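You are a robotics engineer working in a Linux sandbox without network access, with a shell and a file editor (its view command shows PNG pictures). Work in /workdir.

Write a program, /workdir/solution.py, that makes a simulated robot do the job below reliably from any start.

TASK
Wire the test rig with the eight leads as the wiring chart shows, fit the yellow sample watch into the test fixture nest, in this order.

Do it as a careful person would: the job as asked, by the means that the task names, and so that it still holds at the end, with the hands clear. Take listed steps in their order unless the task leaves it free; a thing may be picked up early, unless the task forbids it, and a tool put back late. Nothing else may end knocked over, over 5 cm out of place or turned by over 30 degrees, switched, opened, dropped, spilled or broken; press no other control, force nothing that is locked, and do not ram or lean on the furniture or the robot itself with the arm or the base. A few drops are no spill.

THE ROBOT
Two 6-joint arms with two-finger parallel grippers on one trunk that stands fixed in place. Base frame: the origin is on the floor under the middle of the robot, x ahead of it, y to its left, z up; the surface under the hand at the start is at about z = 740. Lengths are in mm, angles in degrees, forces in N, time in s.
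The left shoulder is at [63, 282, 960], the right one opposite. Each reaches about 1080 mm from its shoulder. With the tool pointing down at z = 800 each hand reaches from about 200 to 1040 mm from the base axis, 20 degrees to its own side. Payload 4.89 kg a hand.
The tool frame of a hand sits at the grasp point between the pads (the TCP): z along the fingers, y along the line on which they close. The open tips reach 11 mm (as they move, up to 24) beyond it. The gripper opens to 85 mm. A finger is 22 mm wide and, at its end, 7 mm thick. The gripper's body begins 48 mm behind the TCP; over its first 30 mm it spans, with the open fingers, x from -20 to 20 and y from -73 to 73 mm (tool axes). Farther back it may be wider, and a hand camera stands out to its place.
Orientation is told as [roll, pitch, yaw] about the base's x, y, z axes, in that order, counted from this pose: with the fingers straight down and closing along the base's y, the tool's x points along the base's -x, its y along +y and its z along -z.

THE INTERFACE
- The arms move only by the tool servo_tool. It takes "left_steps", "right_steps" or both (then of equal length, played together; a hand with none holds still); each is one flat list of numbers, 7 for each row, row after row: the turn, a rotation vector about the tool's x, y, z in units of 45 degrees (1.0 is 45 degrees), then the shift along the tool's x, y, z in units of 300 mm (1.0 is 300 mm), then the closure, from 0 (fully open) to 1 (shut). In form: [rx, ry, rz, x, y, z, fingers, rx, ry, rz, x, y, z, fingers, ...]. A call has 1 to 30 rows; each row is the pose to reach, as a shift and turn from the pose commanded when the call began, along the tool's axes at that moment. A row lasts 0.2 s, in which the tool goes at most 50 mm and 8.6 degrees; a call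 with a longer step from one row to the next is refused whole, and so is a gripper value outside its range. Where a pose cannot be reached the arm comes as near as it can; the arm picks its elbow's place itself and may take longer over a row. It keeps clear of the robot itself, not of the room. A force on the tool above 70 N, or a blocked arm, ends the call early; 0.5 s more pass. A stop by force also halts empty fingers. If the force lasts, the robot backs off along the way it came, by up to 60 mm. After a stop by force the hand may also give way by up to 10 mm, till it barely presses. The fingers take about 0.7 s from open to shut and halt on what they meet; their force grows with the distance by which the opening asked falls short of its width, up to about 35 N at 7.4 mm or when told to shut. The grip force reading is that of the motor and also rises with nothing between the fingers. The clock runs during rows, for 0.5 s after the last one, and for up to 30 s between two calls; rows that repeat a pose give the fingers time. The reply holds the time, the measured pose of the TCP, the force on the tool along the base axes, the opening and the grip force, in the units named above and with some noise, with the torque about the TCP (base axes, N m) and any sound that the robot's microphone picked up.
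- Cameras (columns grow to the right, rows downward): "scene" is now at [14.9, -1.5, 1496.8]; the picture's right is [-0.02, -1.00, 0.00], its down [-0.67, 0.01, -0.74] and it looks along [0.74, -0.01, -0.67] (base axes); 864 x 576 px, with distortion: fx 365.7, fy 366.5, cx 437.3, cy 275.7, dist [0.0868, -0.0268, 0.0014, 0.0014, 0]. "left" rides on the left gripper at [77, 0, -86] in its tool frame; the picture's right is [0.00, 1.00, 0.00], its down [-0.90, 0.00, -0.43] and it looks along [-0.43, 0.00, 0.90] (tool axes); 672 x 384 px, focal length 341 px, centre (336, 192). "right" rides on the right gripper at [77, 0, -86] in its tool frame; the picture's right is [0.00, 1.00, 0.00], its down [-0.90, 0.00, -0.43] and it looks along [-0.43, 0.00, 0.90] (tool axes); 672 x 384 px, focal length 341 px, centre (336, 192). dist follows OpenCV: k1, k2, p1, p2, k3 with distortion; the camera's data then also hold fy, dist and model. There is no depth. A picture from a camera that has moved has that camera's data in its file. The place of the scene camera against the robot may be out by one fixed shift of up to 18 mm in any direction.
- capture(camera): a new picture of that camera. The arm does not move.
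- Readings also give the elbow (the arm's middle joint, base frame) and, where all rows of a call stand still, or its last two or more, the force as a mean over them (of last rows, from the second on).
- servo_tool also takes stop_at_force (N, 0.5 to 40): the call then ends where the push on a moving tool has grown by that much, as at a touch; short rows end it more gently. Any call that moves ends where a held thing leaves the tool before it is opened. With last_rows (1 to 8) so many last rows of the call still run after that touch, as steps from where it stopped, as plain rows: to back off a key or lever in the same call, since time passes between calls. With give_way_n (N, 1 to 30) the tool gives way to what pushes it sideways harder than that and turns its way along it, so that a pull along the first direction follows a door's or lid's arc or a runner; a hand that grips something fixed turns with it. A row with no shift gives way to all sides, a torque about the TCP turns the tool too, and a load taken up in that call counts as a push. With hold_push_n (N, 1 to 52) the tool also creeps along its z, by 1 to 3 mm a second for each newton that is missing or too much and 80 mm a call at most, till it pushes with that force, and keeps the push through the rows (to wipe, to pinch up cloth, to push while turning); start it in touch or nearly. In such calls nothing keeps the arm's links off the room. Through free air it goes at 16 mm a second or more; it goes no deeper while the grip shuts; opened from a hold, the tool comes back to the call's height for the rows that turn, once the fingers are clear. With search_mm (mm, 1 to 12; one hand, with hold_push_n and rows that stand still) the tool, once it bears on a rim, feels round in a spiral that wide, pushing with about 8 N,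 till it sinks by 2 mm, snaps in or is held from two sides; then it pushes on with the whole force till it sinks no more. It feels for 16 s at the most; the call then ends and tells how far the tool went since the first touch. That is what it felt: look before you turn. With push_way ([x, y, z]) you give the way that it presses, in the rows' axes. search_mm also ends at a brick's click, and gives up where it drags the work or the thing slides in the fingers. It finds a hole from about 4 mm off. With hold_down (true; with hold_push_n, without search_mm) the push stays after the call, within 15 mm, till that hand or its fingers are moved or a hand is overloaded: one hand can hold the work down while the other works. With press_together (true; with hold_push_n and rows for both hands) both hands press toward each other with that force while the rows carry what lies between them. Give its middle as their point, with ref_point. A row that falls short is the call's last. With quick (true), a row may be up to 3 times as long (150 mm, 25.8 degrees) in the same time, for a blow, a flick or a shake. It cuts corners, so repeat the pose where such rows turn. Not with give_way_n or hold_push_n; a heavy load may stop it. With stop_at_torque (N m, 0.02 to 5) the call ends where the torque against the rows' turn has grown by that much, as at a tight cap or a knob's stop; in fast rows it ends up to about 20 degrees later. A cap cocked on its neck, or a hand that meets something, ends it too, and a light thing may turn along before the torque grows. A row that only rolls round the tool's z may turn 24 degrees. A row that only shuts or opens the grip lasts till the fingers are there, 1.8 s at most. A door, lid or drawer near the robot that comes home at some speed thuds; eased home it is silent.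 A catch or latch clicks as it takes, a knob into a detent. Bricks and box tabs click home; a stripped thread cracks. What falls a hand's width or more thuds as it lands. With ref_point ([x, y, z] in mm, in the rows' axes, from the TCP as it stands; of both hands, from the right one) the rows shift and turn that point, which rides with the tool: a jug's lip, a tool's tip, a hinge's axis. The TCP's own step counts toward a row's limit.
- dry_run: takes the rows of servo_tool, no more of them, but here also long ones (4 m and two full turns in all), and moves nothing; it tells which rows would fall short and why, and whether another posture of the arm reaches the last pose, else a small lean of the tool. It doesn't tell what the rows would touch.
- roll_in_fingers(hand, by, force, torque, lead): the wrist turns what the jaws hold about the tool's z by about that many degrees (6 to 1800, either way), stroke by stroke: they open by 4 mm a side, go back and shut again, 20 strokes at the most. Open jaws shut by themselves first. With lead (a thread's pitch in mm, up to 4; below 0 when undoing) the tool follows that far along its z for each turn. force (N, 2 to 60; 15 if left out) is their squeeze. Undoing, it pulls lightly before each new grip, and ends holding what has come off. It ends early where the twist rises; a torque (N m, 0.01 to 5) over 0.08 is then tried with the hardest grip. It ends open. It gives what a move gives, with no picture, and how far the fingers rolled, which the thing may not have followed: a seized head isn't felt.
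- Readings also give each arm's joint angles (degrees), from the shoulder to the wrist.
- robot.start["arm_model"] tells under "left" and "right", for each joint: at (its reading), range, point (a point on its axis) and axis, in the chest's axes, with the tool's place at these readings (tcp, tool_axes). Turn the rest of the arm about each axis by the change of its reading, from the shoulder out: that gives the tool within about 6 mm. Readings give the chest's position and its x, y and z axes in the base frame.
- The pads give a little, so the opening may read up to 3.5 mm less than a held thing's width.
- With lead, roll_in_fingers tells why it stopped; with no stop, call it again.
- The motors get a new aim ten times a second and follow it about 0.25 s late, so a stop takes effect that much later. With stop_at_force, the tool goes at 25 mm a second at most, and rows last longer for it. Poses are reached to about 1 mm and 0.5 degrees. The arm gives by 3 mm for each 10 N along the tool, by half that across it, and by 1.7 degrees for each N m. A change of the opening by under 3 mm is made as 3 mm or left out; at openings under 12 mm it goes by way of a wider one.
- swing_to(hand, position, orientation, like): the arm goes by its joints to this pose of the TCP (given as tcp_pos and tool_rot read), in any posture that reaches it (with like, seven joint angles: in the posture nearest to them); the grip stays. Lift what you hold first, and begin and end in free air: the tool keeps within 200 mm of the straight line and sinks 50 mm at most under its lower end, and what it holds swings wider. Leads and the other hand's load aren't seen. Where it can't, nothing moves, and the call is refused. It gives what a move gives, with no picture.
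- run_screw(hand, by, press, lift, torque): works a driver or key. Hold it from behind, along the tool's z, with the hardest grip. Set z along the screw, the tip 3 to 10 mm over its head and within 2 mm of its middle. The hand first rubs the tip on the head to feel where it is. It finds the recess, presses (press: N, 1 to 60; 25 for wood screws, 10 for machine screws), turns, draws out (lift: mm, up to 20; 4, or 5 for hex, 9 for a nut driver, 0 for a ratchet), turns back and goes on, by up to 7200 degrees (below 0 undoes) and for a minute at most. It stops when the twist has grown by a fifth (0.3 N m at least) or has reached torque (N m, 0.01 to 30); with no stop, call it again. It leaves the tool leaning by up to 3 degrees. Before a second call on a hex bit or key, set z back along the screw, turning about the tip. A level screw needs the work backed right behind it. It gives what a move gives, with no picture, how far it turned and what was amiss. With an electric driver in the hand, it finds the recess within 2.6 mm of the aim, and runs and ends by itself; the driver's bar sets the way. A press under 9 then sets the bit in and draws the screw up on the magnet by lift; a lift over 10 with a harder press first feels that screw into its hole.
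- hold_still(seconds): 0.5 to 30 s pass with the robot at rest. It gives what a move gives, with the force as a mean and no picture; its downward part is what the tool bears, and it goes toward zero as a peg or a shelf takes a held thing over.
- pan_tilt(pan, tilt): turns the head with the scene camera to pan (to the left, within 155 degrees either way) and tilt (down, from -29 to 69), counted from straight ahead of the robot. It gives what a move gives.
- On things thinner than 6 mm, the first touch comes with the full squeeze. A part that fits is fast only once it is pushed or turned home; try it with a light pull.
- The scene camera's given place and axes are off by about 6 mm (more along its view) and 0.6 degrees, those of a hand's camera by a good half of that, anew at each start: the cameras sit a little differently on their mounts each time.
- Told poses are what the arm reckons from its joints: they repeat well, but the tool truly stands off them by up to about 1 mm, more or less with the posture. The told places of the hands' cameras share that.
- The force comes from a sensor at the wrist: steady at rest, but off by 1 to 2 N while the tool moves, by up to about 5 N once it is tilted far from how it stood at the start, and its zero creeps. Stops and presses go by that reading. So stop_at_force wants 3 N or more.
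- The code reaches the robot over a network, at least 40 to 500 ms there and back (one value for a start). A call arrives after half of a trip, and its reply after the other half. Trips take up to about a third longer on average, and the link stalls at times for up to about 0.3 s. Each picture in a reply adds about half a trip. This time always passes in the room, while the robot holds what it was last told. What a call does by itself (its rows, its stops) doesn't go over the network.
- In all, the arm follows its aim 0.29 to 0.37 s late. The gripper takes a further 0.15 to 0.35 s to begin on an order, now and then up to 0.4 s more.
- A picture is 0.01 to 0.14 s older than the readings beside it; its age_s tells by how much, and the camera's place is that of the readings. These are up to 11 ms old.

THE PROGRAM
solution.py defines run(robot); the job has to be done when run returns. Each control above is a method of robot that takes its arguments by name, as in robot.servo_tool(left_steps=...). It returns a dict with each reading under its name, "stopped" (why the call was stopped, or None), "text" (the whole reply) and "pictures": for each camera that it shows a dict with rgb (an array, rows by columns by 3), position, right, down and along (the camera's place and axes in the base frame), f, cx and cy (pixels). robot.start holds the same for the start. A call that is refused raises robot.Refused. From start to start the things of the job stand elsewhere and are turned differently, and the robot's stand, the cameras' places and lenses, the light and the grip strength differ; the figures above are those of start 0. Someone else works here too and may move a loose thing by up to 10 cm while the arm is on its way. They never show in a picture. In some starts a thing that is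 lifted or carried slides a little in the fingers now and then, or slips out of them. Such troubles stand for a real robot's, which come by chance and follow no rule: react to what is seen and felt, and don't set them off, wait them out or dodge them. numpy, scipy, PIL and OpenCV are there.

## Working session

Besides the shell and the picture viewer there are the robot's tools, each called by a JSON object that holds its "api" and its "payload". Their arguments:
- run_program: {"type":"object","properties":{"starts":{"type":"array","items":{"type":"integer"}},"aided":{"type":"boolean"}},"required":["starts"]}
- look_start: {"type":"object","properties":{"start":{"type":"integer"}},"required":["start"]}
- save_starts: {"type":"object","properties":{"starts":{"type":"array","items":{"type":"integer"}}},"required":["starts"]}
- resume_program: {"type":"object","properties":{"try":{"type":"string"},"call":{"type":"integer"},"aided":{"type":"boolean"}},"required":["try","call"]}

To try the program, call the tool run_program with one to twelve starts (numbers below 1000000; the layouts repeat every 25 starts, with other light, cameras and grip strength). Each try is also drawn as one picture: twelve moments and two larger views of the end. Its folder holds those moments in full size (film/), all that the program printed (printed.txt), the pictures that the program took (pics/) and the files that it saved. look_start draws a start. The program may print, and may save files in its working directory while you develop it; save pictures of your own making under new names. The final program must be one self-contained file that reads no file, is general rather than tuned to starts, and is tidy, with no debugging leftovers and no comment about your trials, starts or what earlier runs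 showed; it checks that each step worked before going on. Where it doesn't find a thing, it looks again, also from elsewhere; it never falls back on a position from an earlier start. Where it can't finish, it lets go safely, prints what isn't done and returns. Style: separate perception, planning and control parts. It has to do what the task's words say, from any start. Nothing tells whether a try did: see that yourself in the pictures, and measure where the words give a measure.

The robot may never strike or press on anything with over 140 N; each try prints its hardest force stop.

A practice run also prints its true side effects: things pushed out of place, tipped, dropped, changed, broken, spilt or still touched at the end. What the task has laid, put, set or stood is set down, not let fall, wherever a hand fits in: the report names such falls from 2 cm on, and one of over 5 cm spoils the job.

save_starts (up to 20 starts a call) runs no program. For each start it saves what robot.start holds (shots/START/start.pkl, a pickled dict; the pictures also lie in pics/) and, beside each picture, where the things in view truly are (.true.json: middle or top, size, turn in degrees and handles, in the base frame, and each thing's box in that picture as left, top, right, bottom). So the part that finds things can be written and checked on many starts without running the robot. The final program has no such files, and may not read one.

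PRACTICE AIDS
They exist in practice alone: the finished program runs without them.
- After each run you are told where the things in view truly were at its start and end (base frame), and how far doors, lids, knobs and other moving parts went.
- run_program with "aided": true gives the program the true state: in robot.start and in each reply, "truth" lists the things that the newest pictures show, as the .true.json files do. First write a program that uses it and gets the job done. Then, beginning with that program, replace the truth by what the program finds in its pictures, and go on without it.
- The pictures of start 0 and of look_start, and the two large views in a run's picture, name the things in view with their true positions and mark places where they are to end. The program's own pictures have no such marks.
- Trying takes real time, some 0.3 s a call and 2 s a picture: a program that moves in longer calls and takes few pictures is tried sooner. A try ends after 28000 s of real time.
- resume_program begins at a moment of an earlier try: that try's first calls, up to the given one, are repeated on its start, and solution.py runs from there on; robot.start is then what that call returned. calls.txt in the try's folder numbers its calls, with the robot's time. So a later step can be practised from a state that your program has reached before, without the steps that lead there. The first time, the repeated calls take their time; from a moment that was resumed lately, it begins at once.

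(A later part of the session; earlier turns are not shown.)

```bash
cd /workdir && cat src/50_work.py
```

```text
# ---------------------------------------------------------------------------
# Control: handling plugs and the watch
# ---------------------------------------------------------------------------

@dataclass
class Held:
    """What the fingers hold: its name, its pose in the tool frame and, for a plug, its colour."""
    name: str
    pose: np.ndarray
    colour: str = None


class Worker:
    """A calibrated arm and the things that it can do on the bench."""

    CALIBRATION = (  # place in the rig's frame, heading, lean and bank of the left hand
        (-100, 280, 70, 0, 35, 0), (-110, 160, 90, -40, 50, -20), (-60, 130, 110, -30, 50, 25),
        (-80, 140, 70, -60, 0, 25), (-80, 160, 60, 0, 0, -25), (-80, 120, 90, 60, 0, 0), (-110, 120, 90, 50, 50, 0),
    )
    POKES = ((0.0, 0.0), (0.0, 1.8), (0.0, -1.8), (1.6, 0.0), (-1.6, 0.0), (0.0, 3.6), (0.0, -3.6))
    NEST_TRIES = ((0.0, 0.0), (2.0, 0.0), (-2.0, 0.0), (0.0, 1.5), (0.0, -1.5), (4.0, 0.0), (-4.0, 0.0))

    def __init__(self, arm, rig, bench):
        self.arm, self.bench = arm, bench
        views = []
        for x, y, z, heading, lean, bank in self.CALIBRATION:
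            arm.move(rig @ frame([x, y * arm.outward, z], tool_axes(heading * arm.outward, lean, bank * arm.outward)),
                     opening=FULL_OPENING)
            views.append(arm.look())
        fitted = calibrate(views, rig)
        if fitted is None:
            raise Trouble(f"the {arm.side} camera could not be matched to the sockets")
        self.rig, arm.mount = fitted
        self.room = Room(arm.reach, self.rig, bench)
        self.held, self.grasp = None, None
        np.save(arm.side + "_cal.npy", np.array(fitted))  # log

    def picture(self):
        return Colours(self.arm.look(), self.rig)

    def survey(self, places, ahead=-188.0):
        """Pictures of the bench and the rig's front from some places along the rig."""
        pictures = []
        leftmost_first = apply(inverse(self.rig), self.arm.aim[:3, 3])[1] > np.mean(places)
        for y in sorted(places, reverse=bool(leftmost_first)):
            pose = self.rig @ frame([ahead, y, 165.0], tool_axes(0.0))
            if self.arm.reach.allows(pose):
                self.arm.cross_to(pose, FULL_OPENING)
                pictures.append(self.picture())
        return pictures

    def rise(self, opening):
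        """Open the fingers, draw them off along their length and go up, shedding a cord that clings to them."""
        arm = self.arm
        arm.move(opening=opening)
        self.held = None
        low = arm.aim
        for roll in (0.0, 40.0, -40.0):
            clear = arm.reach.nearest(low, low @ frame(-32.0 * Z, turn(Z, roll)))
            if not arm.move(clear, arm.raised(clear), step=25.0, guard=10.0):
                return
            arm.move(low @ frame(-8.0 * Z), step=25.0, guard=20.0, loaded=True)
        raise Trouble(f"the {arm.side} hand is caught in a cord")

    # Plugs

    def examine(self, plug, socket):
        """Look at a plug from right above; return it as now seen, with the picture."""
        for _ in range(3):
            grasp = plan_grasp(self.room, plug, socket)
            first = plug.heading + (grasp.twist if grasp else 0.0)
            poses = self.room.viewpoints(plug.place, (first, first + 12, first - 12, first + 180, 0.0), (0.0, 12.0, 25.0),
                                         165.0, 11.0)
            pose = next(poses, None)
            if pose is None:
                raise Trouble(f"there is no view of the {plug.colour} plug")
            self.arm.cross_to(pose, LOOK_OPENING)
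            picture = self.picture()
            found = (find_plugs(picture, self.rig, plug.colour, plug.place, 30.0)
                     or find_plugs(picture, self.rig, plug.colour, plug.place, 130.0))
            if not found:
                break
            seen = min(found, key=lambda other: np.linalg.norm(other.place - plug.place))
            log(" seen", seen.place, round(seen.heading), round(seen.likeness, 2), "moved", seen.place - plug.place)
            if np.linalg.norm(seen.place - plug.place) < 22.0 and abs(wrap(seen.heading - plug.heading)) < 40.0:
                return seen, picture
            plug = seen
        raise Trouble(f"the {plug.colour} plug is not where it was")

    def take(self, plug, grasp, first_picture):
        """Grip and lift a plug."""
        arm = self.arm
        hover = shifted(grasp.tool(plug.pose), 40.0 * Z)
        arm.travel(shifted(hover, max(arm.aim[2, 3] - hover[2, 3], 0.0) * Z), hover, opening=grasp.opening, pause=1)
        fitted = refit_plug([first_picture, self.picture()], plug)
        if fitted is None:
            raise Trouble(f"the {plug.colour} plug has moved")
        bench_height = self.room.bench_height(fitted.place)
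        height = fitted.place[2] - PLUG_RADIUS - bench_height
        flat = height < 1.8 and abs(fitted.pose[2, 0]) < 0.07
        log(" fit", fitted.place - plug.place, "height", round(height, 1), "pitch", round(np.degrees(fitted.pose[2, 0]), 1), round(fitted.likeness, 2))
        pose = frame(fitted.place - height * Z, turn(Z, fitted.heading)) if flat else fitted.pose
        tool = grasp.tool(pose)
        if not arm.reach.allows(tool, 3.0):
            raise Trouble(f"the {plug.colour} plug lies out of reach")
        arm.settle(shifted(tool, 18.0 * Z))
        contact, touched = arm.touch_down(shifted(tool, -2.4 * Z * (flat and not grasp.shallow)))
        tips = lowest_tip(contact, grasp.opening) - bench_height
        log(" down", touched, "tips", round(tips, 1), arm.pose[:3, 3] - tool[:3, 3])
        if touched and tips > height + 5.5:
            raise Trouble(f"the fingers came down on something beside the {plug.colour} plug")
        if flat and touched and tips < 1.6:
            pose = shifted(pose, tips * Z)
        self.grip(replace(plug, pose=pose))
        self.carry(shifted(arm.aim, 20.0 * Z))

    def grip(self, plug):
        self.arm.move(opening=0.0)
        log(" width", self.arm.opening, self.arm.load)
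        if abs(self.arm.opening - 2 * PLUG_RADIUS) > 1.2:
            raise Trouble(f"the fingers did not close on the {plug.colour} plug")
        self.held = Held(f"the {plug.colour} plug", grip_of(self.arm.pose, plug.pose), plug.colour)

    def carry(self, *goals, guard=9.0):
        """Move with a thing in hand, gently, since it may be caught in a cord."""
        self.arm.travel(*goals, guard=guard)
        self.check_hold()

    def check_hold(self):
        if not self.arm.holds():
            raise Trouble(f"{self.held.name} slipped out of the fingers")

    def slacken(self):
        """Give way to a cord that pulls at the hand."""
        arm = self.arm
        if np.linalg.norm(arm.load) > 3.0:
            goal = arm.reach.nearest(arm.aim, shifted(arm.aim, 40.0 * unit(arm.load)))
            if self.room.fits(goal, arm.opening, 8.0) and goal[2, 3] > BENCH_HEIGHT + 45.0:
                arm.move(goal, guard=15.0, loaded=True)

    def hoist(self, other, draw):
        """Draw the held plug's lead so far out from under what lies on it, and lift it till it hangs free.

        The other plug comes off the bench at the given place.
        """
        arm = self.arm
        start, plug = arm.aim, arm.aim @ self.held.pose
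        ahead = unit(plug[:3, 0] * [1, 1, 0])
        apart = other - plug[:3, 3]
        aside = draw * ahead if np.linalg.norm(apart) < 150.0 else 0.15 * apart
        top = shifted(start, apart + 0.5 * HANG_OFFSET * ahead + (LEAD_HANG + 75.0) * Z)
        out = shifted(start, aside + 130.0 * Z)
        ways = [[shifted(start, 0.4 * aside + 25.0 * Z), out, top]]
        ways += [[shifted(out, by), shifted(top, by)] for by in ([-70.0, 90.0, 0.0], [-70.0, -90.0, 0.0])]
        for way in ways:
            if not arm.move(*(arm.reach.nearest(start, pose) for pose in way), guard=7.0):
                return self.check_hold()
            self.slacken()
        raise Trouble(f"the {self.held.colour} lead is caught")

    def pay_out(self, way):
        """Take a hanging lead to the start of a way, and lay it out along it."""
        self.arm.travel(way[0], step=20.0, pause=3)
        self.watch_me()  # log
        self.carry(*way[1:])
        self.watch_me()  # log

    def watch_me(self):  # log
        if OBSERVE: self.arm.robot.capture(camera="scene"); log("  pic scene")  # log

    def lay_out(self, socket):
        """Lay a hanging lead's loose plug on a free spot, and bring the held one before a socket."""
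        colour = self.held.colour
        plan = plan_tail(self.room, colour, socket, self.held.pose)
        if plan is None:
            raise Trouble(f"there is no room for the loose end of the {colour} lead")
        log(" tail to", plan[1][:3, 3], round(heading_of(plan[1][:3, 0])), round(plan[2], 2))
        self.pay_out(plan[0])
        self.bench.expect(Plug(colour, plan[1], 0.85))

    def berth(self):
        """Lay a hanging lead out of the way."""
        colour = self.held.colour
        way = plan_berth(self.room, colour, self.held.pose)
        if way is None:
            raise Trouble(f"there is no room for the {colour} lead")
        log(" berth", (way[-1] @ self.held.pose)[:3, 3], round(heading_of((way[-1] @ self.held.pose)[:3, 0])))
        self.bench.note_berth(colour)
        self.pay_out([*way[:-1], shifted(way[-1], 16.0 * Z)])
        self.set_down_plug(way[-1])

    def move_tail(self):
        """Lay the held plug of a begun lead where it can be taken better."""
        colour, arm = self.held.colour, self.arm
        socket = next(socket for socket in CHART[colour] if socket in self.bench.gaps)
        for tail, _ in Floor(self.rig, self.bench, colour).tails(socket):
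            tool = tail @ inverse(self.held.pose)
            if arm.reach.allows(shifted(tool, LIFT * Z)) and self.room.allows(tool, 30.0, 8.0):
                self.carry(shifted(arm.aim, 35.0 * Z), shifted(tool, LIFT * Z), shifted(tool, 16.0 * Z))
                return self.set_down_plug(tool)
        raise Trouble(f"there is no better place for the {colour} plug")

    def set_down_plug(self, tool):
        self.arm.touch_down(shifted(tool, -1.0 * Z), 4.0)
        self.rise(26.0)

    def bring(self, socket):
        """Bring the second plug of a lead before its socket, high enough for the bow to come down from above."""
        arm, goal = self.arm, before_socket(self.rig, socket, self.held.pose)
        first = next(other for other in CHART[self.held.colour] if other != socket)
        anchor = apply(self.rig, socket_place(first) - 60.0 * X)
        slack = shifted(arm.aim, 35.0 * unit((anchor - arm.aim[:3, 3]) * [1, 1, 0]) + 45.0 * Z)
        height = np.interp(abs(SOCKETS[first] - SOCKETS[socket]), [220.0, 260.0], [70.0, 15.0])
        self.carry(arm.reach.nearest(arm.aim, slack), shifted(goal, height * Z), goal)

    def check_grip(self):
        """Measure how the plug sits in the fingers."""
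        pose, edged = held_plug(self.picture(), self.held.colour, self.held.pose)
        slip = (inverse(self.held.pose) @ pose)[:3, 3]
        log(" held", self.held.pose[:3, 3], "slip", slip, turn_between(self.held.pose, pose), round(edged, 2))
        if edged > 0.45:
            self.held.pose = self.held.pose @ frame([slip[0], 0.0, 0.0])

    def gap_at(self, socket):
        return -apply(inverse(self.rig) @ self.arm.pose, self.held.pose[:3, 3])[0] - PLUG_HALF

    def insert(self, socket):
        """Feel the pin into its socket and push till it snaps home; return the gap that is left."""
        arm, pin = self.arm, PIN[self.held.colour]

        def pose(gap, offset=(0.0, 0.0)):
            return at_socket(self.rig, socket, self.held.pose, gap, *offset)

        self.carry(pose(pin + 14.0, (0.0, 14.0)), pose(pin + 12.0))
        self.picture()  # log
        for offset in self.POKES:
            arm.settle(pose(pin + 3.5, offset), step=6.0)
            arm.move(pose(pin - 6.5, offset), step=2.5, pause=1, loaded=True)
            depth = pin - self.gap_at(socket)
            log(" poke", offset, "depth", round(depth, 1), "load", arm.load, "off", (arm.pose - arm.aim)[1:3, 3])
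            if depth > 1.6:
                break
            arm.move(pose(pin + 3.5, offset), step=6.0)
        else:
            raise Trouble(f"the {self.held.colour} plug found no way into {socket}")
        for beyond in (5.0, 8.0, 11.0):
            arm.move(pose(-beyond, offset), step=2.5, pause=1, loaded=True)
            log(" push", beyond, "gap", round(self.gap_at(socket), 1), "load", arm.load, "off", (arm.pose - arm.aim)[1:3, 3])
            snapped = "snap" in arm.heard
            if snapped:
                break
        gap = 0.0 if snapped else max(self.gap_at(socket), 2 * HOME_GAP)
        arm.move(arm.pose, step=4.0)
        self.rise(24.0)
        return gap

    def press_home(self, socket, gap):
        """Push a plug that stands out of its socket by its shoulder; return the gap that is left."""
        arm = self.arm
        for lean in (6.0, 12.0, 20.0):
            tool = Grasp(0.0, lean, -PLUG_HALF - FINGER_HALF - 1.0).tool(np.eye(4))
            grip = inverse(shifted(tool, 2.0 * Z))
            if arm.reach.allows(at_socket(self.rig, socket, grip, -16.0)):
                break
        start = at_socket(self.rig, socket, grip, gap + 5.0)
        arm.cross_to(shifted(start, 25.0 * Z), 22.0)
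        if arm.touch_down(start)[1]:
            raise Trouble(f"the fingers find no room behind the plug in {socket}")
        arm.move(opening=9.0)
        for beyond in (6.0, 10.0, 14.0):
            arm.move(at_socket(self.rig, socket, grip, -beyond), step=2.5, pause=1, loaded=True)
            gap = -apply(inverse(self.rig) @ arm.pose @ grip, np.zeros(3))[0] - PLUG_HALF
            log(" shoulder", beyond, "gap", round(gap, 1), arm.load)
            if "snap" in arm.heard:
                gap = 0.0
                break
        arm.move(at_socket(self.rig, socket, grip, gap + 4.0), step=6.0)
        self.rise(22.0)
        return gap

    def unplug(self, socket):
        """Grip a plug in its socket and pull it out."""
        arm, gap = self.arm, self.bench.gaps.pop(socket)
        self.bench.tried_home.discard(socket)
        plug = Plug(LEAD_OF[socket], self.rig @ frame(socket_place(socket) - (PLUG_HALF + max(gap, 0.0)) * X), 1.0)
        grasp = plan_grasp(self.room, plug, socket)
        if grasp is None or not grasp.direct:
            raise Trouble(f"there is no grasp of the plug in {socket}")
        tool = grasp.tool(plug.pose)
        arm.cross_to(shifted(tool, 30.0 * Z), grasp.opening)
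        arm.settle(shifted(tool, 18.0 * Z))
        if arm.touch_down(tool)[0][2, 3] > tool[2, 3] + 4.0:
            raise Trouble(f"the fingers find no room beside the plug in {socket}")
        self.grip(plug)
        arm.move(at_socket(self.rig, socket, self.held.pose, PIN[plug.colour] + 14.0), step=3.0, pause=1, loaded=True)
        log(" unplug", arm.load, arm.opening)
        self.carry(before_socket(self.rig, socket, self.held.pose))

    def run_errand(self, plug, socket, choosy):
        """Take a plug into its socket and return the gap; or move it or its lead to a better place and return None."""
        self.grasp = None
        begun = len(self.bench.open_sockets(plug.colour)) == 1
        others = [other.place for other in self.bench.loose if other.colour == plug.colour and other is not plug]
        plug, picture = self.examine(plug, socket)
        clutter = Clutter(picture, plug)
        grasp = plan_grasp(self.room, plug, socket, clutter)
        log(" grasp", grasp, clutter.under_own_cord, clutter.crossings)
        if grasp is None or choosy and grasp.cost > 12.0:
            raise Trouble(f"there is no good grasp of the {plug.colour} plug")
        self.grasp = grasp
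        self.take(plug, grasp, picture)
        if not begun:
            self.hoist(others[0] if others else plug.place, 100.0 if self.bench.is_overlaid(plug.colour) else 40.0)
        if not grasp.direct:
            self.move_tail() if begun else self.berth()
            return None
        self.bring(socket) if begun else self.lay_out(socket)
        self.check_grip()
        return self.insert(socket)

    def rework(self, socket):
        """Free a lead's loose end by its plugged one, and plug that in again; return the gap."""
        front = apply(self.rig, socket_place(socket) + [-200.0, 0.0, PLUG_RADIUS - SOCKET_HEIGHT])
        tails = [plug.place for plug in self.bench.loose if plug.colour == LEAD_OF[socket]]
        self.unplug(socket)
        self.check_grip()
        self.hoist(np.minimum(tails[0], [front[0], np.inf, np.inf]) if tails else front, 0.0)
        self.lay_out(socket)
        self.check_grip()
        return self.insert(socket)

    def put_down(self):
        """Lay the held plug on the bench after a step that failed."""
        arm = self.arm
        self.slacken()
        if arm.aim[2, 3] > BENCH_HEIGHT + LEAD_HANG:
            with suppress(Trouble):
                return self.berth()
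        here = apply(inverse(self.rig) @ arm.aim, self.held.pose[:3, 3])
        arm.move(arm.reach.nearest(arm.aim, shifted(arm.aim, (np.clip(here[0], -235.0, -75.0) - here[0]) * X)), guard=12.0)
        tool = arm.reach.nearest(arm.aim, shifted(arm.aim, (PLUG_RADIUS - SOCKET_HEIGHT - here[2]) * Z))
        if arm.aim[2, 3] > tool[2, 3] + 20.0:
            arm.move(shifted(tool, 20.0 * Z), guard=12.0)
        self.set_down_plug(tool)

    def let_go(self):
        """Get the hand empty and up after a step that failed."""
        if self.held is not None and self.arm.holds():
            self.put_down() if self.held.colour else self.set_down_watch()
        elif self.arm.aim[2, 3] < self.arm.SAFE_HEIGHT - 1.0:
            self.rise(max(self.arm.opening + 8.0, 22.0))
        self.held = None

    # The watch

    def examine_watch(self, watch):
        """Look at the watch from two directions; return its pose, or None where it has gone."""
        pictures, sightings = [], []
        for leans in ((0.0, 10.0, 20.0, 30.0), (30.0, 40.0, 50.0)):
            headings = (0.0, -25.0, 25.0) if not pictures else (40.0, 25.0, -40.0, 0.0)
            pose = next(self.room.viewpoints(watch[:3, 3], headings, leans, 175.0, 12.0), None)
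            if pose is None:
                return None
            self.arm.cross_to(pose, LOOK_OPENING)
            pictures.append(self.picture())
            sightings.append(find_watch(pictures[-1], self.rig))
            if sightings[-1] is None:
                return None
            watch = sightings[0]
        watch = place_watch(pictures, sightings)
        log(" watch at", None if watch is None else (apply(inverse(self.rig), watch[:3, 3]), round(heading_of(watch[:3, 0]))))
        return watch

    def take_watch(self, tool, grip):
        arm = self.arm
        arm.cross_to(shifted(tool, 35.0 * Z), WATCH_OPENING)
        arm.settle(shifted(tool, 16.0 * Z))
        contact, touched = arm.touch_down(tool, 4.0)
        log(" watch down", touched, (contact - tool)[:3, 3])
        if contact[2, 3] > tool[2, 3] + 4.0:
            raise Trouble("the fingers came down on something beside the watch")
        arm.move(opening=WATCH_BASE[1] - 9.0, pause=4)
        log(" watch width", arm.opening, arm.load)
        if abs(arm.opening - WATCH_BASE[1]) > 2.0:
            raise Trouble("the fingers did not close on the watch")
        self.held = Held("the watch", grip_of(arm.pose, tool @ grip))
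        self.carry(shifted(arm.aim, 18.0 * Z))

    def move_watch(self, watch):
        """Take the watch to its nest, or as far as the bench before it; return where it should be now."""
        arm, nested, halfway = self.arm, self.rig @ NESTED, self.rig @ BEFORE_NEST
        direct = plan_watch(self.room, watch, nested)
        plan = direct or plan_watch(self.room, watch, halfway)
        if plan is None:
            raise Trouble("the watch cannot be taken where it lies")
        self.take_watch(*plan)
        over, front = (shifted(goal @ inverse(self.held.pose), 18.0 * Z) for goal in (nested, halfway))
        if not direct or np.linalg.norm((over - arm.aim)[:3, 3]) > 60.0:
            self.carry(shifted(arm.aim, min(front[0, 3] - arm.aim[0, 3], 0.0) * X))
            self.carry(front, guard=None)
            if not direct:
                self.set_down_watch()
                return halfway
            self.carry(shifted(over, -160.0 * X), guard=None)
        self.carry(over)
        self.nest_watch()
        return nested

    def nest_watch(self):
        """Feel the held watch down between the corners of the nest, and let go of it."""
        slide = held_watch(self.picture(), self.held.pose)
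        if slide is not None and np.linalg.norm(slide) > 2.2:
            self.held.pose = self.held.pose @ frame(slide)
        arm, nested = self.arm, self.rig @ NESTED @ inverse(self.held.pose)
        for offset in (*self.NEST_TRIES, (0.0, 0.0)):
            goal = shifted(nested, [*offset, 0.0])
            arm.settle(shifted(goal, 9.5 * Z), step=8.0)
            contact, touched = arm.touch_down(shifted(goal, -4.0 * Z), 4.0)
            log(" watch set", offset, touched, (contact - goal)[:3, 3])
            if contact[2, 3] < goal[2, 3] + 2.5:
                break
            arm.move(shifted(arm.aim, 4.0 * Z), step=8.0)
        arm.move(contact, step=2.0, loaded=True)
        self.rise(WATCH_OPENING)

    def set_down_watch(self):
        """Stand the held watch on what is below it."""
        arm = self.arm
        place = (arm.aim @ self.held.pose)[:3, 3]
        arm.touch_down(shifted(arm.aim, (self.room.bench_height(place) + WATCH_HEIGHT - 3.0 - place[2]) * Z), 4.0)
        self.rise(WATCH_OPENING)
```

```bash
cd /workdir && cat src/60_job.py src/40_arm.py src/33_order.py src/32_floor.py
```

```text
# ---------------------------------------------------------------------------
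# The job
# ---------------------------------------------------------------------------

class Job:
    STEPS = 60
    FAILURES = 7
    WATCH_STEPS = 9
    VIEWS = {"left": (0.0, 130.0, 260.0, 390.0, 520.0), "right": (0.0, -130.0, -260.0, -390.0, -520.0)}

    def __init__(self, robot):
        self.robot = robot
        self.arms = {side: Arm(robot, side) for side in ("left", "right")}
        self.bench = Bench()
        self.workers = {}
        self.active = None
        self.failures, self.stalls, self.presses, self.reworks = Counter(), Counter(), Counter(), Counter()
        self.nested = False

    def park(self, side):
        arm = self.arms[side]
        arm.cross_to(frame([520.0, arm.outward * 430.0, 1000.0], tool_axes(0.0)), FULL_OPENING)

    def use(self, side):
        """Give the bench to one arm."""
        if self.active != side:
            self.park("left" if side == "right" else "right")
            self.active = side
        return self.workers.get(side)

    def prepare(self):
        views = [View(self.robot.start["pictures"][side], np.eye(4), arm.pose, arm.opening)
                 for side, arm in self.arms.items()]
        rig = find_rig(views)
        if rig is None:
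            raise Trouble("the rig was not found")
        for side in ("right", "left"):
            self.use(side)
            self.workers[side] = Worker(self.arms[side], rig, self.bench)
            self.survey(side)

    def survey(self, side, around=None):
        """Look over an arm's half of the bench, or only round some places."""
        worker = self.use(side)
        places = self.VIEWS[side]
        if around is not None:
            ys = [apply(inverse(worker.rig), place)[1] for place in around]
            places = [y for y in {*self.VIEWS["left"], *self.VIEWS["right"]} if min(ys) - 110.0 < y < max(ys) + 110.0]
        pictures = worker.survey(sorted(places))
        sightings = (find_watch(picture, worker.rig) for picture in pictures[::-1])
        self.bench.watch = next((pose for pose in sightings if pose is not None), self.bench.watch)
        self.bench.update(pictures, worker.rig)
        log_cover(self.bench)
        log("survey", side, " ".join(f"{p.colour[:3]}({p.place[0]:.0f},{p.place[1]:.0f},{p.heading:.0f})" for p in self.bench.loose),
            "gaps", {k: round(v, 1) for k, v in self.bench.gaps.items() if v > 1}, len(self.bench.gaps), "hidden", self.bench.hidden)

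    def survey_all(self):
        for side in sorted(self.arms, key=lambda side: side != self.active):
            self.survey(side)

    def nearest_side(self, place):
        return "left" if place[1] > 0 else "right"

    def side_for(self, socket):
        return self.nearest_side(apply(self.workers["left"].rig, socket_place(socket)))

    def attempt(self, colour, socket, side, work):
        """Let an arm work on a lead and note how that went; tell whether it went as planned."""
        bench, worker = self.bench, self.use(side)
        try:
            gap = work(worker)
        except Trouble as trouble:
            log("TROUBLE", trouble)
            self.failures[colour] += 1
            worker.let_go()
            return False
        if gap is not None:
            bench.gaps[socket] = gap
            if gap <= HOME_GAP:
                bench.tried_home.add(socket)
        return gap is not None or socket is None

    def press_next(self):
        """Press home a plug that stands out; tell whether there was one."""
        for socket in self.bench.short_sockets():
            if self.presses[socket] < 3:
                self.presses[socket] += 1
                log("PRESS", socket)
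                side, gap = self.side_for(socket), self.bench.gaps[socket]
                self.attempt(LEAD_OF[socket], socket, side, lambda worker: worker.press_home(socket, gap))
                return True
        return False

    def unfinished(self):
        return [colour for colour in CHART if self.bench.open_sockets(colour) and self.failures[colour] < self.FAILURES]

    def rework_next(self):
        """Draw out a begun lead whose second plug cannot be had; tell whether there was one."""
        bench = self.bench
        for colour in self.unfinished():
            plugged = [socket for socket in CHART[colour] if socket in bench.gaps]
            if plugged and (self.stalls[colour] >= 2 or not bench.plugs(colour)):
                if not bench.plugs(colour):
                    self.survey_all()
                    if bench.plugs(colour) or plugged[0] not in bench.gaps:
                        return True
                self.stalls[colour] = 0
                self.failures[colour] += 1
                log("REWORK", plugged[0])
                side = self.side_for(plugged[0])
                if not self.attempt(colour, plugged[0], side, lambda worker: worker.rework(plugged[0])):
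                    self.survey(side)
                return True
        return False

    def plug_next(self):
        """Take the next loose plug to its socket, or its lead out of the way; tell whether there was one."""
        bench = self.bench
        errand = next_errand(bench, {side: worker.room for side, worker in self.workers.items()}, self.active,
                             self.unfinished())
        if errand is None:
            return False
        plug, socket, colour = errand.plug, errand.socket, errand.plug.colour
        log("PLUG", colour, plug.place, round(plug.heading), "->", socket, errand.side, round(errand.cost, 1))
        begun = len(bench.open_sockets(colour)) == 1
        choosy = self.failures[colour] < (4 if begun else 2)
        around = [other.place for other in bench.loose if other.colour == colour]
        around += [apply(self.workers[errand.side].rig, socket_place(name)) for name in CHART[colour]]
        went_well = self.attempt(colour, socket, errand.side, lambda worker: worker.run_errand(plug, socket, choosy))
        bench.forget(plug)
        if not went_well:
            grasp = self.workers[errand.side].grasp
            bench.setbacks.append((plug, grasp and grasp.along))
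            self.stalls[colour] += begun
        if not went_well or socket is None:
            self.survey(errand.side)
        elif begun:
            self.survey(errand.side, around)
        return True

    def wire(self):
        checked = False
        for _ in range(self.STEPS):
            if self.press_next() or self.rework_next() or self.plug_next():
                checked = False
            elif checked:
                break
            else:
                self.survey_all()
                checked = True

    def fit_watch(self):
        bench = self.bench
        for _ in range(self.WATCH_STEPS):
            if bench.watch is None:
                self.survey_all()
            expected = self.workers["left"].rig @ NESTED if bench.watch is None else bench.watch
            worker = self.use(self.nearest_side(expected[:3, 3]))
            bench.watch = worker.examine_watch(expected)
            if bench.watch is None:
                continue
            self.nested = is_nested(worker.rig, bench.watch)
            if self.nested:
                return
            try:
                bench.watch = worker.move_watch(bench.watch)
            except Trouble as trouble:
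                log("TROUBLE", trouble)
                worker.let_go()

    def finish(self):
        if self.active in self.workers:
            self.workers[self.active].let_go()
        if self.active:
            self.park(self.active)

    def undone(self):
        things = [f"the {colour} lead is not home in {socket}" for socket, colour in LEAD_OF.items()
                  if self.bench.gaps.get(socket, np.inf) > HOME_GAP]
        return things + ["the watch is not in its nest"] * (not self.nested)


def run(robot):
    job = Job(robot)
    try:
        job.prepare()
        job.wire()
        if job.bench.wired():
            job.fit_watch()
    except (Trouble, robot.Refused) as trouble:
        print("Stopped:", trouble)
    try:
        job.finish()
    except (Trouble, robot.Refused) as trouble:
        print("The hand could not be put away:", trouble)
    undone = job.undone()
    undone = [text.split(" in ")[-1] for text in undone]  # log
    print("Not done: " + "; ".join(undone) if undone else "All eight leads are wired and the watch is in its nest.")


# ---------------------------------------------------------------------------
# Control: one arm
# ---------------------------------------------------------------------------

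class Trouble(Exception):
    """A step did not work; the job looks again and decides anew."""


class Arm:
    """One arm with its hand and camera. It keeps track of the pose last commanded."""

    ROWS = 30
    SAFE_HEIGHT = 875.0

    def __init__(self, robot, side):
        self.robot, self.side = robot, side
        self.outward = 1.0 if side == "left" else -1.0
        self.reach = Reach(robot.start["arm_model"][side], np.array(robot.start["chest position"]))
        self.mount = np.eye(4)
        self.heard = ""
        self.read(robot.start)
        self.aim, self.idle = self.pose, self.force
        self.asked = min(self.opening, FULL_OPENING)

    def read(self, reply):
        axes = Rotation.from_euler("xyz", reply[self.side + "_tool_rot"], degrees=True).as_matrix()
        self.pose = frame(reply[self.side + "_tcp_pos"], axes @ FINGERS_DOWN)
        self.force = np.array(reply[self.side + "_wrist_force"], float)
        self.opening = float(reply[self.side + "_width"])

    @property
    def load(self):
        return self.force - self.idle

    def holds(self):
        return self.opening > self.asked + 1.5

    def look(self):
        picture = self.robot.capture(camera=self.side)["pictures"][self.side]
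        log("  pic", self.side[0], self.pose[:3, 3], round(self.opening, 1))
        return View(picture, self.mount, self.pose, self.opening)

    def rows(self, poses):
        numbers = []
        for pose in poses:
            shift = (inverse(self.aim) @ pose)[:3, 3]
            numbers += [*turn_between(self.aim, pose) / 45, *shift / 300, 1 - self.asked / FULL_OPENING]
        return [float(number) for number in numbers]

    def steps(self, way, step):
        poses, last = [], self.aim
        for pose in way:
            count = max(np.linalg.norm((pose - last)[:3, 3]) / step, np.linalg.norm(turn_between(last, pose)) / 8.3, 1)
            count = int(np.ceil(count - 1e-6))
            poses += [between(last, pose, (index + 1) / count) for index in range(count)]
            last = pose
        return poses

    def move(self, *way, opening=None, step=45.0, pause=0, guard=None, loaded=False):
        """Go through some poses; tell whether the hand was stopped on the way.

        With a guard the hand stops at that force. A loaded hand is expected to lag behind its aim.
        """
        if opening is not None:
            self.asked = float(np.clip(opening, 0.0, FULL_OPENING))
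        poses = self.steps(way or [self.aim], step)
        poses += poses[-1:] * pause
        least = min(1.0, self.reach.solve(self.aim)[0])
        if any(self.reach.solve(pose)[0] < least for pose in poses):
            raise Trouble(f"the {self.side} arm cannot reach that far")
        options = {"stop_at_force": guard} if guard else {}
        self.heard = ""
        while poses:
            count = min(len(poses), self.ROWS)
            while max(np.linalg.norm(turn_between(self.aim, pose)) for pose in poses[:count]) > 172:
                count -= 1
            part, poses = poses[:count], poses[count:]
            reply = self.robot.servo_tool(**{self.side + "_steps": self.rows(part)}, **options)
            self.read(reply)
            self.heard += "".join(line for line in reply["text"].splitlines() if line.startswith("heard"))
            if self.heard: log("  ", self.heard)
            if reply["stopped"]:
                log("  STOP", reply["stopped"][:90], self.pose[:3, 3], self.load)
                self.aim = self.pose
                return True
            self.aim = part[-1]
        if not loaded:
            if np.linalg.norm((self.pose - self.aim)[:3, 3]) > 2: log("  astray", (self.pose - self.aim)[:3, 3], self.load)
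            self.aim, self.idle = self.pose, self.force
        return False

    def settle(self, goal, **options):
        """Go to a pose nearby and take out what the arm falls short of it."""
        for _ in range(3):
            if self.move(goal, pause=1, **options):
                raise Trouble(f"the {self.side} hand met something")
            if np.linalg.norm((self.pose - goal)[:3, 3]) < 0.55:
                break

    def travel(self, *goals, **options):
        """Go through some poses in free air."""
        way = []
        for goal in goals:
            way += self.reach.swing(way[-1] if way else self.aim, goal)
        if self.move(*way, **options):
            raise Trouble(f"the {self.side} hand was stopped on its way")

    def raised(self, pose):
        """A pose above the given one that is clear of everything on the bench."""
        pose = shifted(pose, max(self.SAFE_HEIGHT - pose[2, 3], 0.0) * Z)
        while self.reach.solve(pose)[0] < 4.0:
            pose = shifted(pose, -5.0 * X)
        return pose

    def cross_to(self, goal, opening):
        """Go to a pose by a way above everything on the bench."""
        self.travel(self.raised(self.aim), self.raised(goal), goal, opening=opening, pause=1)

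    def touch_down(self, goal, guard=6.0):
        """Sink slowly to a pose; tell whether something bore the hand up, and rest just above it if so."""
        stopped = self.move(goal, step=2.0, guard=guard, loaded=True)
        touched = stopped or self.load[2] > 1.8
        contact = self.pose
        if touched:
            self.move(shifted(contact, 1.2 * Z))
        return contact, touched


# ---------------------------------------------------------------------------
# Planning: which lead comes next
# ---------------------------------------------------------------------------

@dataclass
class Errand:
    """An arm taking a plug to a socket or, without one, moving the plug's lead out of the way."""
    side: str
    plug: Plug
    socket: str
    cost: float


def obstacles(bench, rig, waiting):
    """For each waiting lead the others that lie on it, and those that its bow would bury or that bar its sockets."""
    places = {colour: apply(inverse(rig), [plug.place for plug in bench.plugs(colour)]) for colour in waiting}
    distances = {colour: bench.distance_to([colour]) for colour in waiting}
    layers = {colour: (bench.berthed.get(colour, (0, 0))[1], places[colour][:, 0].max()) for colour in waiting}
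    above, before = ({colour: set() for colour in waiting} for _ in range(2))
    for colour, other in itertools.permutations(waiting, 2):
        nearest = min(on_map(distances[one], places[two]).min() for one, two in ((colour, other), (other, colour)))
        if layers[other] > layers[colour] and nearest < 25.0:
            above[colour].add(other)
        margins = outside_bow(colour, places[other])
        fronts = np.array([socket_place(socket) - 8.0 * X for socket in CHART[colour]])
        if margins.min() < 12.0 or margins.max() < 35.0 or on_map(distances[other], fronts).min() < 16.0:
            before[colour].add(other)
    return above, before


def can_all_be_wired(needs, moved):
    left = set(needs)
    while ready := {colour for colour in left if not (needs[colour] - moved) & left}:
        left -= ready
    return not left


def next_leads(bench, rig, waiting):
    """The leads that can be wired now without burying another, and else the one to move out of the way first."""
    above, before = obstacles(bench, rig, waiting)
    settled = {colour for colour, (count, _) in bench.berthed.items() if count >= 2}
    needs = {colour: (above[colour] | before[colour]) - settled for colour in waiting}
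    log("needs", {c[:3]: (sorted(o[:3] for o in above[c]), sorted(o[:3] for o in before[c])) for c in waiting})
    ready = [colour for colour in waiting if not needs[colour]]
    if ready:
        return ready, None
    movable = sorted(set(waiting) - settled, key=lambda colour: (colour in bench.berthed, len(above[colour]), colour))
    choices = (moved for count in range(1, len(movable) + 1) for moved in itertools.combinations(movable, count))
    colour = next(moved for moved in choices if can_all_be_wired(needs, set(moved)))[0]
    while above[colour] - settled:
        colour = min(above[colour] - settled)
    return [], colour


def errands(bench, rooms, colour, wiring):
    """All ways to take a loose plug of a lead, into a socket or just to move it."""
    sockets = bench.open_sockets(colour) if wiring else [None]
    for plug, socket, (side, room) in itertools.product(bench.plugs(colour), sockets, rooms.items()):
        grasp = plan_grasp(room, plug, socket)
        if grasp is None:
            continue
        others = bench.distance_to(set(CHART) - {colour})
        cost = grasp.cost + 4.0 * len(bench.setbacks_at(plug)) + 2.0 * (plug.likeness < 0.8)
        cost += 4.0 * ramp(on_map(others, apply(inverse(room.rig), plug.place)), 24.0, 6.0)
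        if socket is None:
            cost += 0.004 * abs(plug.place[1] - room.reach.shoulder[1])
        elif not room.reach.allows(frame(apply(room.rig, socket_place(socket)), tool_axes(0.0, 22.0))):
            cost += 8.0
        elif len(sockets) == 2 and grasp.direct:
            plan = plan_tail(room, colour, socket, grip_of(grasp.tool(plug.pose), plug.pose))
            cost += plan[2] if plan else 20.0
            cost += 2.0 - 2.0 * bench.handedness(plug, room.rig) * np.sign(sum(SOCKETS[socket] - SOCKETS[name] for name in sockets))
        yield Errand(side, plug, socket, cost)


def next_errand(bench, rooms, active, colours):
    """What to do next with the leads of some colours, or None. A lead that has been begun is finished first."""
    def best(leads, wiring):
        ways = [way for colour in leads for way in errands(bench, rooms, colour, wiring)]
        return min(ways, key=lambda way: way.cost + 0.5 * (way.side != active), default=None)

    begun = [colour for colour in colours if len(bench.open_sockets(colour)) == 1]
    waiting = [colour for colour in colours if len(bench.open_sockets(colour)) == 2 and bench.plugs(colour)]
    if begun or not waiting:
        return best(begun, True)
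    ready, in_the_way = next_leads(bench, rooms[active].rig, waiting)
    return best(ready, True) or best([in_the_way] if in_the_way else [], False) or best(waiting, True)


# ---------------------------------------------------------------------------
# Planning: where to lay a lead
# ---------------------------------------------------------------------------

def outside_bow(colour, points):
    """How far some points in the rig's frame lie outside the bow that a lead makes once it is wired."""
    first, second = (SOCKETS[socket] for socket in CHART[colour])
    half = abs(first - second) / 2
    reach = 2 * PLUG_HALF + SLEEVE + np.sqrt(2 * (CORD_LENGTH / np.pi) ** 2 - half ** 2)
    radius = min(half, 70.0)
    aside = np.abs(points[..., 1] - (first + second) / 2) - half
    return np.hypot(np.maximum(aside + radius, 0.0), np.maximum(-points[..., 0] - reach + radius, 0.0)) - radius


class Floor:
    """Maps in the rig's frame of what speaks against laying one lead's plugs and cord on each part of the bench."""

    def __init__(self, rig, bench, colour, for_long=False):
        self.rig, self.colour = rig, colour
        cells = bench_cells(np.eye(4), PLUG_RADIUS)
        waiting = [other for other in CHART if other != colour and bench.open_sockets(other)]
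        wired = [other for other in CHART if other != colour and not bench.open_sockets(other)]
        loose = bench.distance_to(waiting)
        self.plugs = 6.0 * ramp(loose, 42.0, 0.0) ** 2 + 4.0 * ramp(bench.distance_to(wired), 38.0, 0.0) ** 2
        self.plugs += 2.0 * ramp(cells[..., 0], -220.0, -255.0) + ramp(cells[..., 0], -130.0, -80.0)
        self.cords = ramp(loose, 14.0, 0.0) * (6.0 if for_long else 1.0)
        for plug in bench.loose:
            if plug.colour != colour:
                apart = np.linalg.norm(cells - apply(inverse(rig), plug.place), axis=-1)
                self.plugs += 6.0 * ramp(apart, 55.0, 15.0)
                self.cords += ramp(apart, 35.0, 10.0) * (20.0 if for_long else 3.0)
        if for_long and waiting:
            bows = np.min([outside_bow(other, cells) for other in waiting], 0)
            self.plugs += 8.0 * ramp(bows, 55.0, 0.0)
            self.cords += 2.0 * ramp(bows, 20.0, -20.0)
        barred = (cells[..., 0] < -262.0) | (cells[..., 0] > -50.0) | (np.abs(cells[..., 1]) > BENCH_HALF - 110.0)
        if bench.watch is not None:
            apart = np.linalg.norm((cells - apply(inverse(rig), bench.watch[:3, 3]))[..., :2], axis=-1)
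            self.plugs += 30.0 * ramp(apart, 115.0, 70.0)
            barred |= apart < 70.0
        self.plugs[barred] = self.cords[barred] = 1000.0

    def plug_costs(self, places, ways):
        return on_map(self.plugs, places[:, None] + np.arange(-30.0, 31.0, 15.0)[:, None] * ways[:, None]).mean(1)

    def cord_costs(self, starts, ends):
        return on_map(self.cords, starts[:, None] + np.linspace(0.1, 0.9, 30)[:, None] * (ends - starts)[:, None]).mean(1)

    def ranked(self, places, ways, costs):
        """Poses of a plug in the base frame with their costs, the cheapest first."""
        for index in np.argsort(costs)[:600]:
            if costs[index] < 30.0:
                pose = frame([*places[index], PLUG_RADIUS - SOCKET_HEIGHT], turn(Z, heading_of(ways[index])))
                yield self.rig @ pose, float(costs[index])

    def tails(self, socket):
        """Poses for the loose plug while the other is in a socket: cord drawn out, on the side of its own socket."""
        side = np.sign(sum(SOCKETS[either] - SOCKETS[socket] for either in CHART[self.colour]))
        root = np.array([-PLUG_HALF - HANG_OFFSET, SOCKETS[socket]])
        lengths, angles = grid(np.arange(180.0, 301.0, 5.0), np.radians(np.arange(40.0, 84.0, 2.0))).reshape(-1, 2).T
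        ways = np.column_stack([-np.cos(angles), side * np.sin(angles)])
        places = root + lengths[:, None] * ways
        costs = self.plug_costs(places, ways) + self.cord_costs(places, root) + ((300.0 - lengths) / 120.0) ** 2
        return self.ranked(places, ways, costs)

    def berths(self):
        """Poses for one plug of a lead that lies straight and out of the way, the other being behind it."""
        x, y, angles = grid(np.arange(-250.0, -70.0, 10.0), np.arange(-600.0, 601.0, 12.0),
                            np.radians([*range(50, 131, 8), *range(-130, -49, 8)])).reshape(-1, 3).T
        places, ways = np.column_stack([x, y]), np.column_stack([np.cos(angles), np.sin(angles)])
        others = places - LAID_LENGTH * ways
        ends = self.plug_costs(places, ways), self.plug_costs(others, ways)
        home = np.mean([SOCKETS[socket] for socket in CHART[self.colour]])
        costs = np.minimum(*ends) + 0.4 * np.maximum(*ends) + self.cord_costs(places, others)
        return self.ranked(places, ways, costs + 0.001 * np.abs((y + others[:, 1]) / 2 - home))


def paying_out(tail, goal, grip):
    """The tool's poses that land the plug of a hanging lead at a tail's place, and pay the cord out to a goal."""
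    root = apply(goal @ grip, -HANG_OFFSET * X)
    way = unit((root - tail[:3, 3]) * [1, 1, 0])
    tip = tail[:3, 3] - 26.0 * way - PLUG_RADIUS * Z
    poses = [shifted(goal, tip - 30.0 * way + (LEAD_HANG + 60.0) * Z - root)]
    for run in np.linspace(0.0, (root - tip) @ way, 7):
        poses.append(shifted(goal, tip + run * way + (LEAD_HANG - 0.3 * run - run ** 2 / 750.0) * Z - root))
    return poses


def plan_tail(room, colour, socket, grip):
    """The tool's way that lays a hanging lead out and ends before a socket, the loose plug's pose and the cost."""
    goal = before_socket(room.rig, socket, grip)
    for tail, cost in Floor(room.rig, room.bench, colour).tails(socket):
        way = paying_out(tail, goal, grip)
        if all(room.reach.allows(pose) for pose in way):
            return way + [goal], tail, cost
    return None


def plan_berth(room, colour, grip):
    """The tool's way that lays a hanging lead straight and out of the way, or None."""
    for head, _ in Floor(room.rig, room.bench, colour, for_long=True).berths():
        goal = head @ inverse(grip)
        way = paying_out(head @ frame(-LAID_LENGTH * X), goal, grip)
        if all(room.reach.allows(pose) for pose in way) and room.allows(goal, 30.0, 8.0):
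            return way + [goal]
    return None
```

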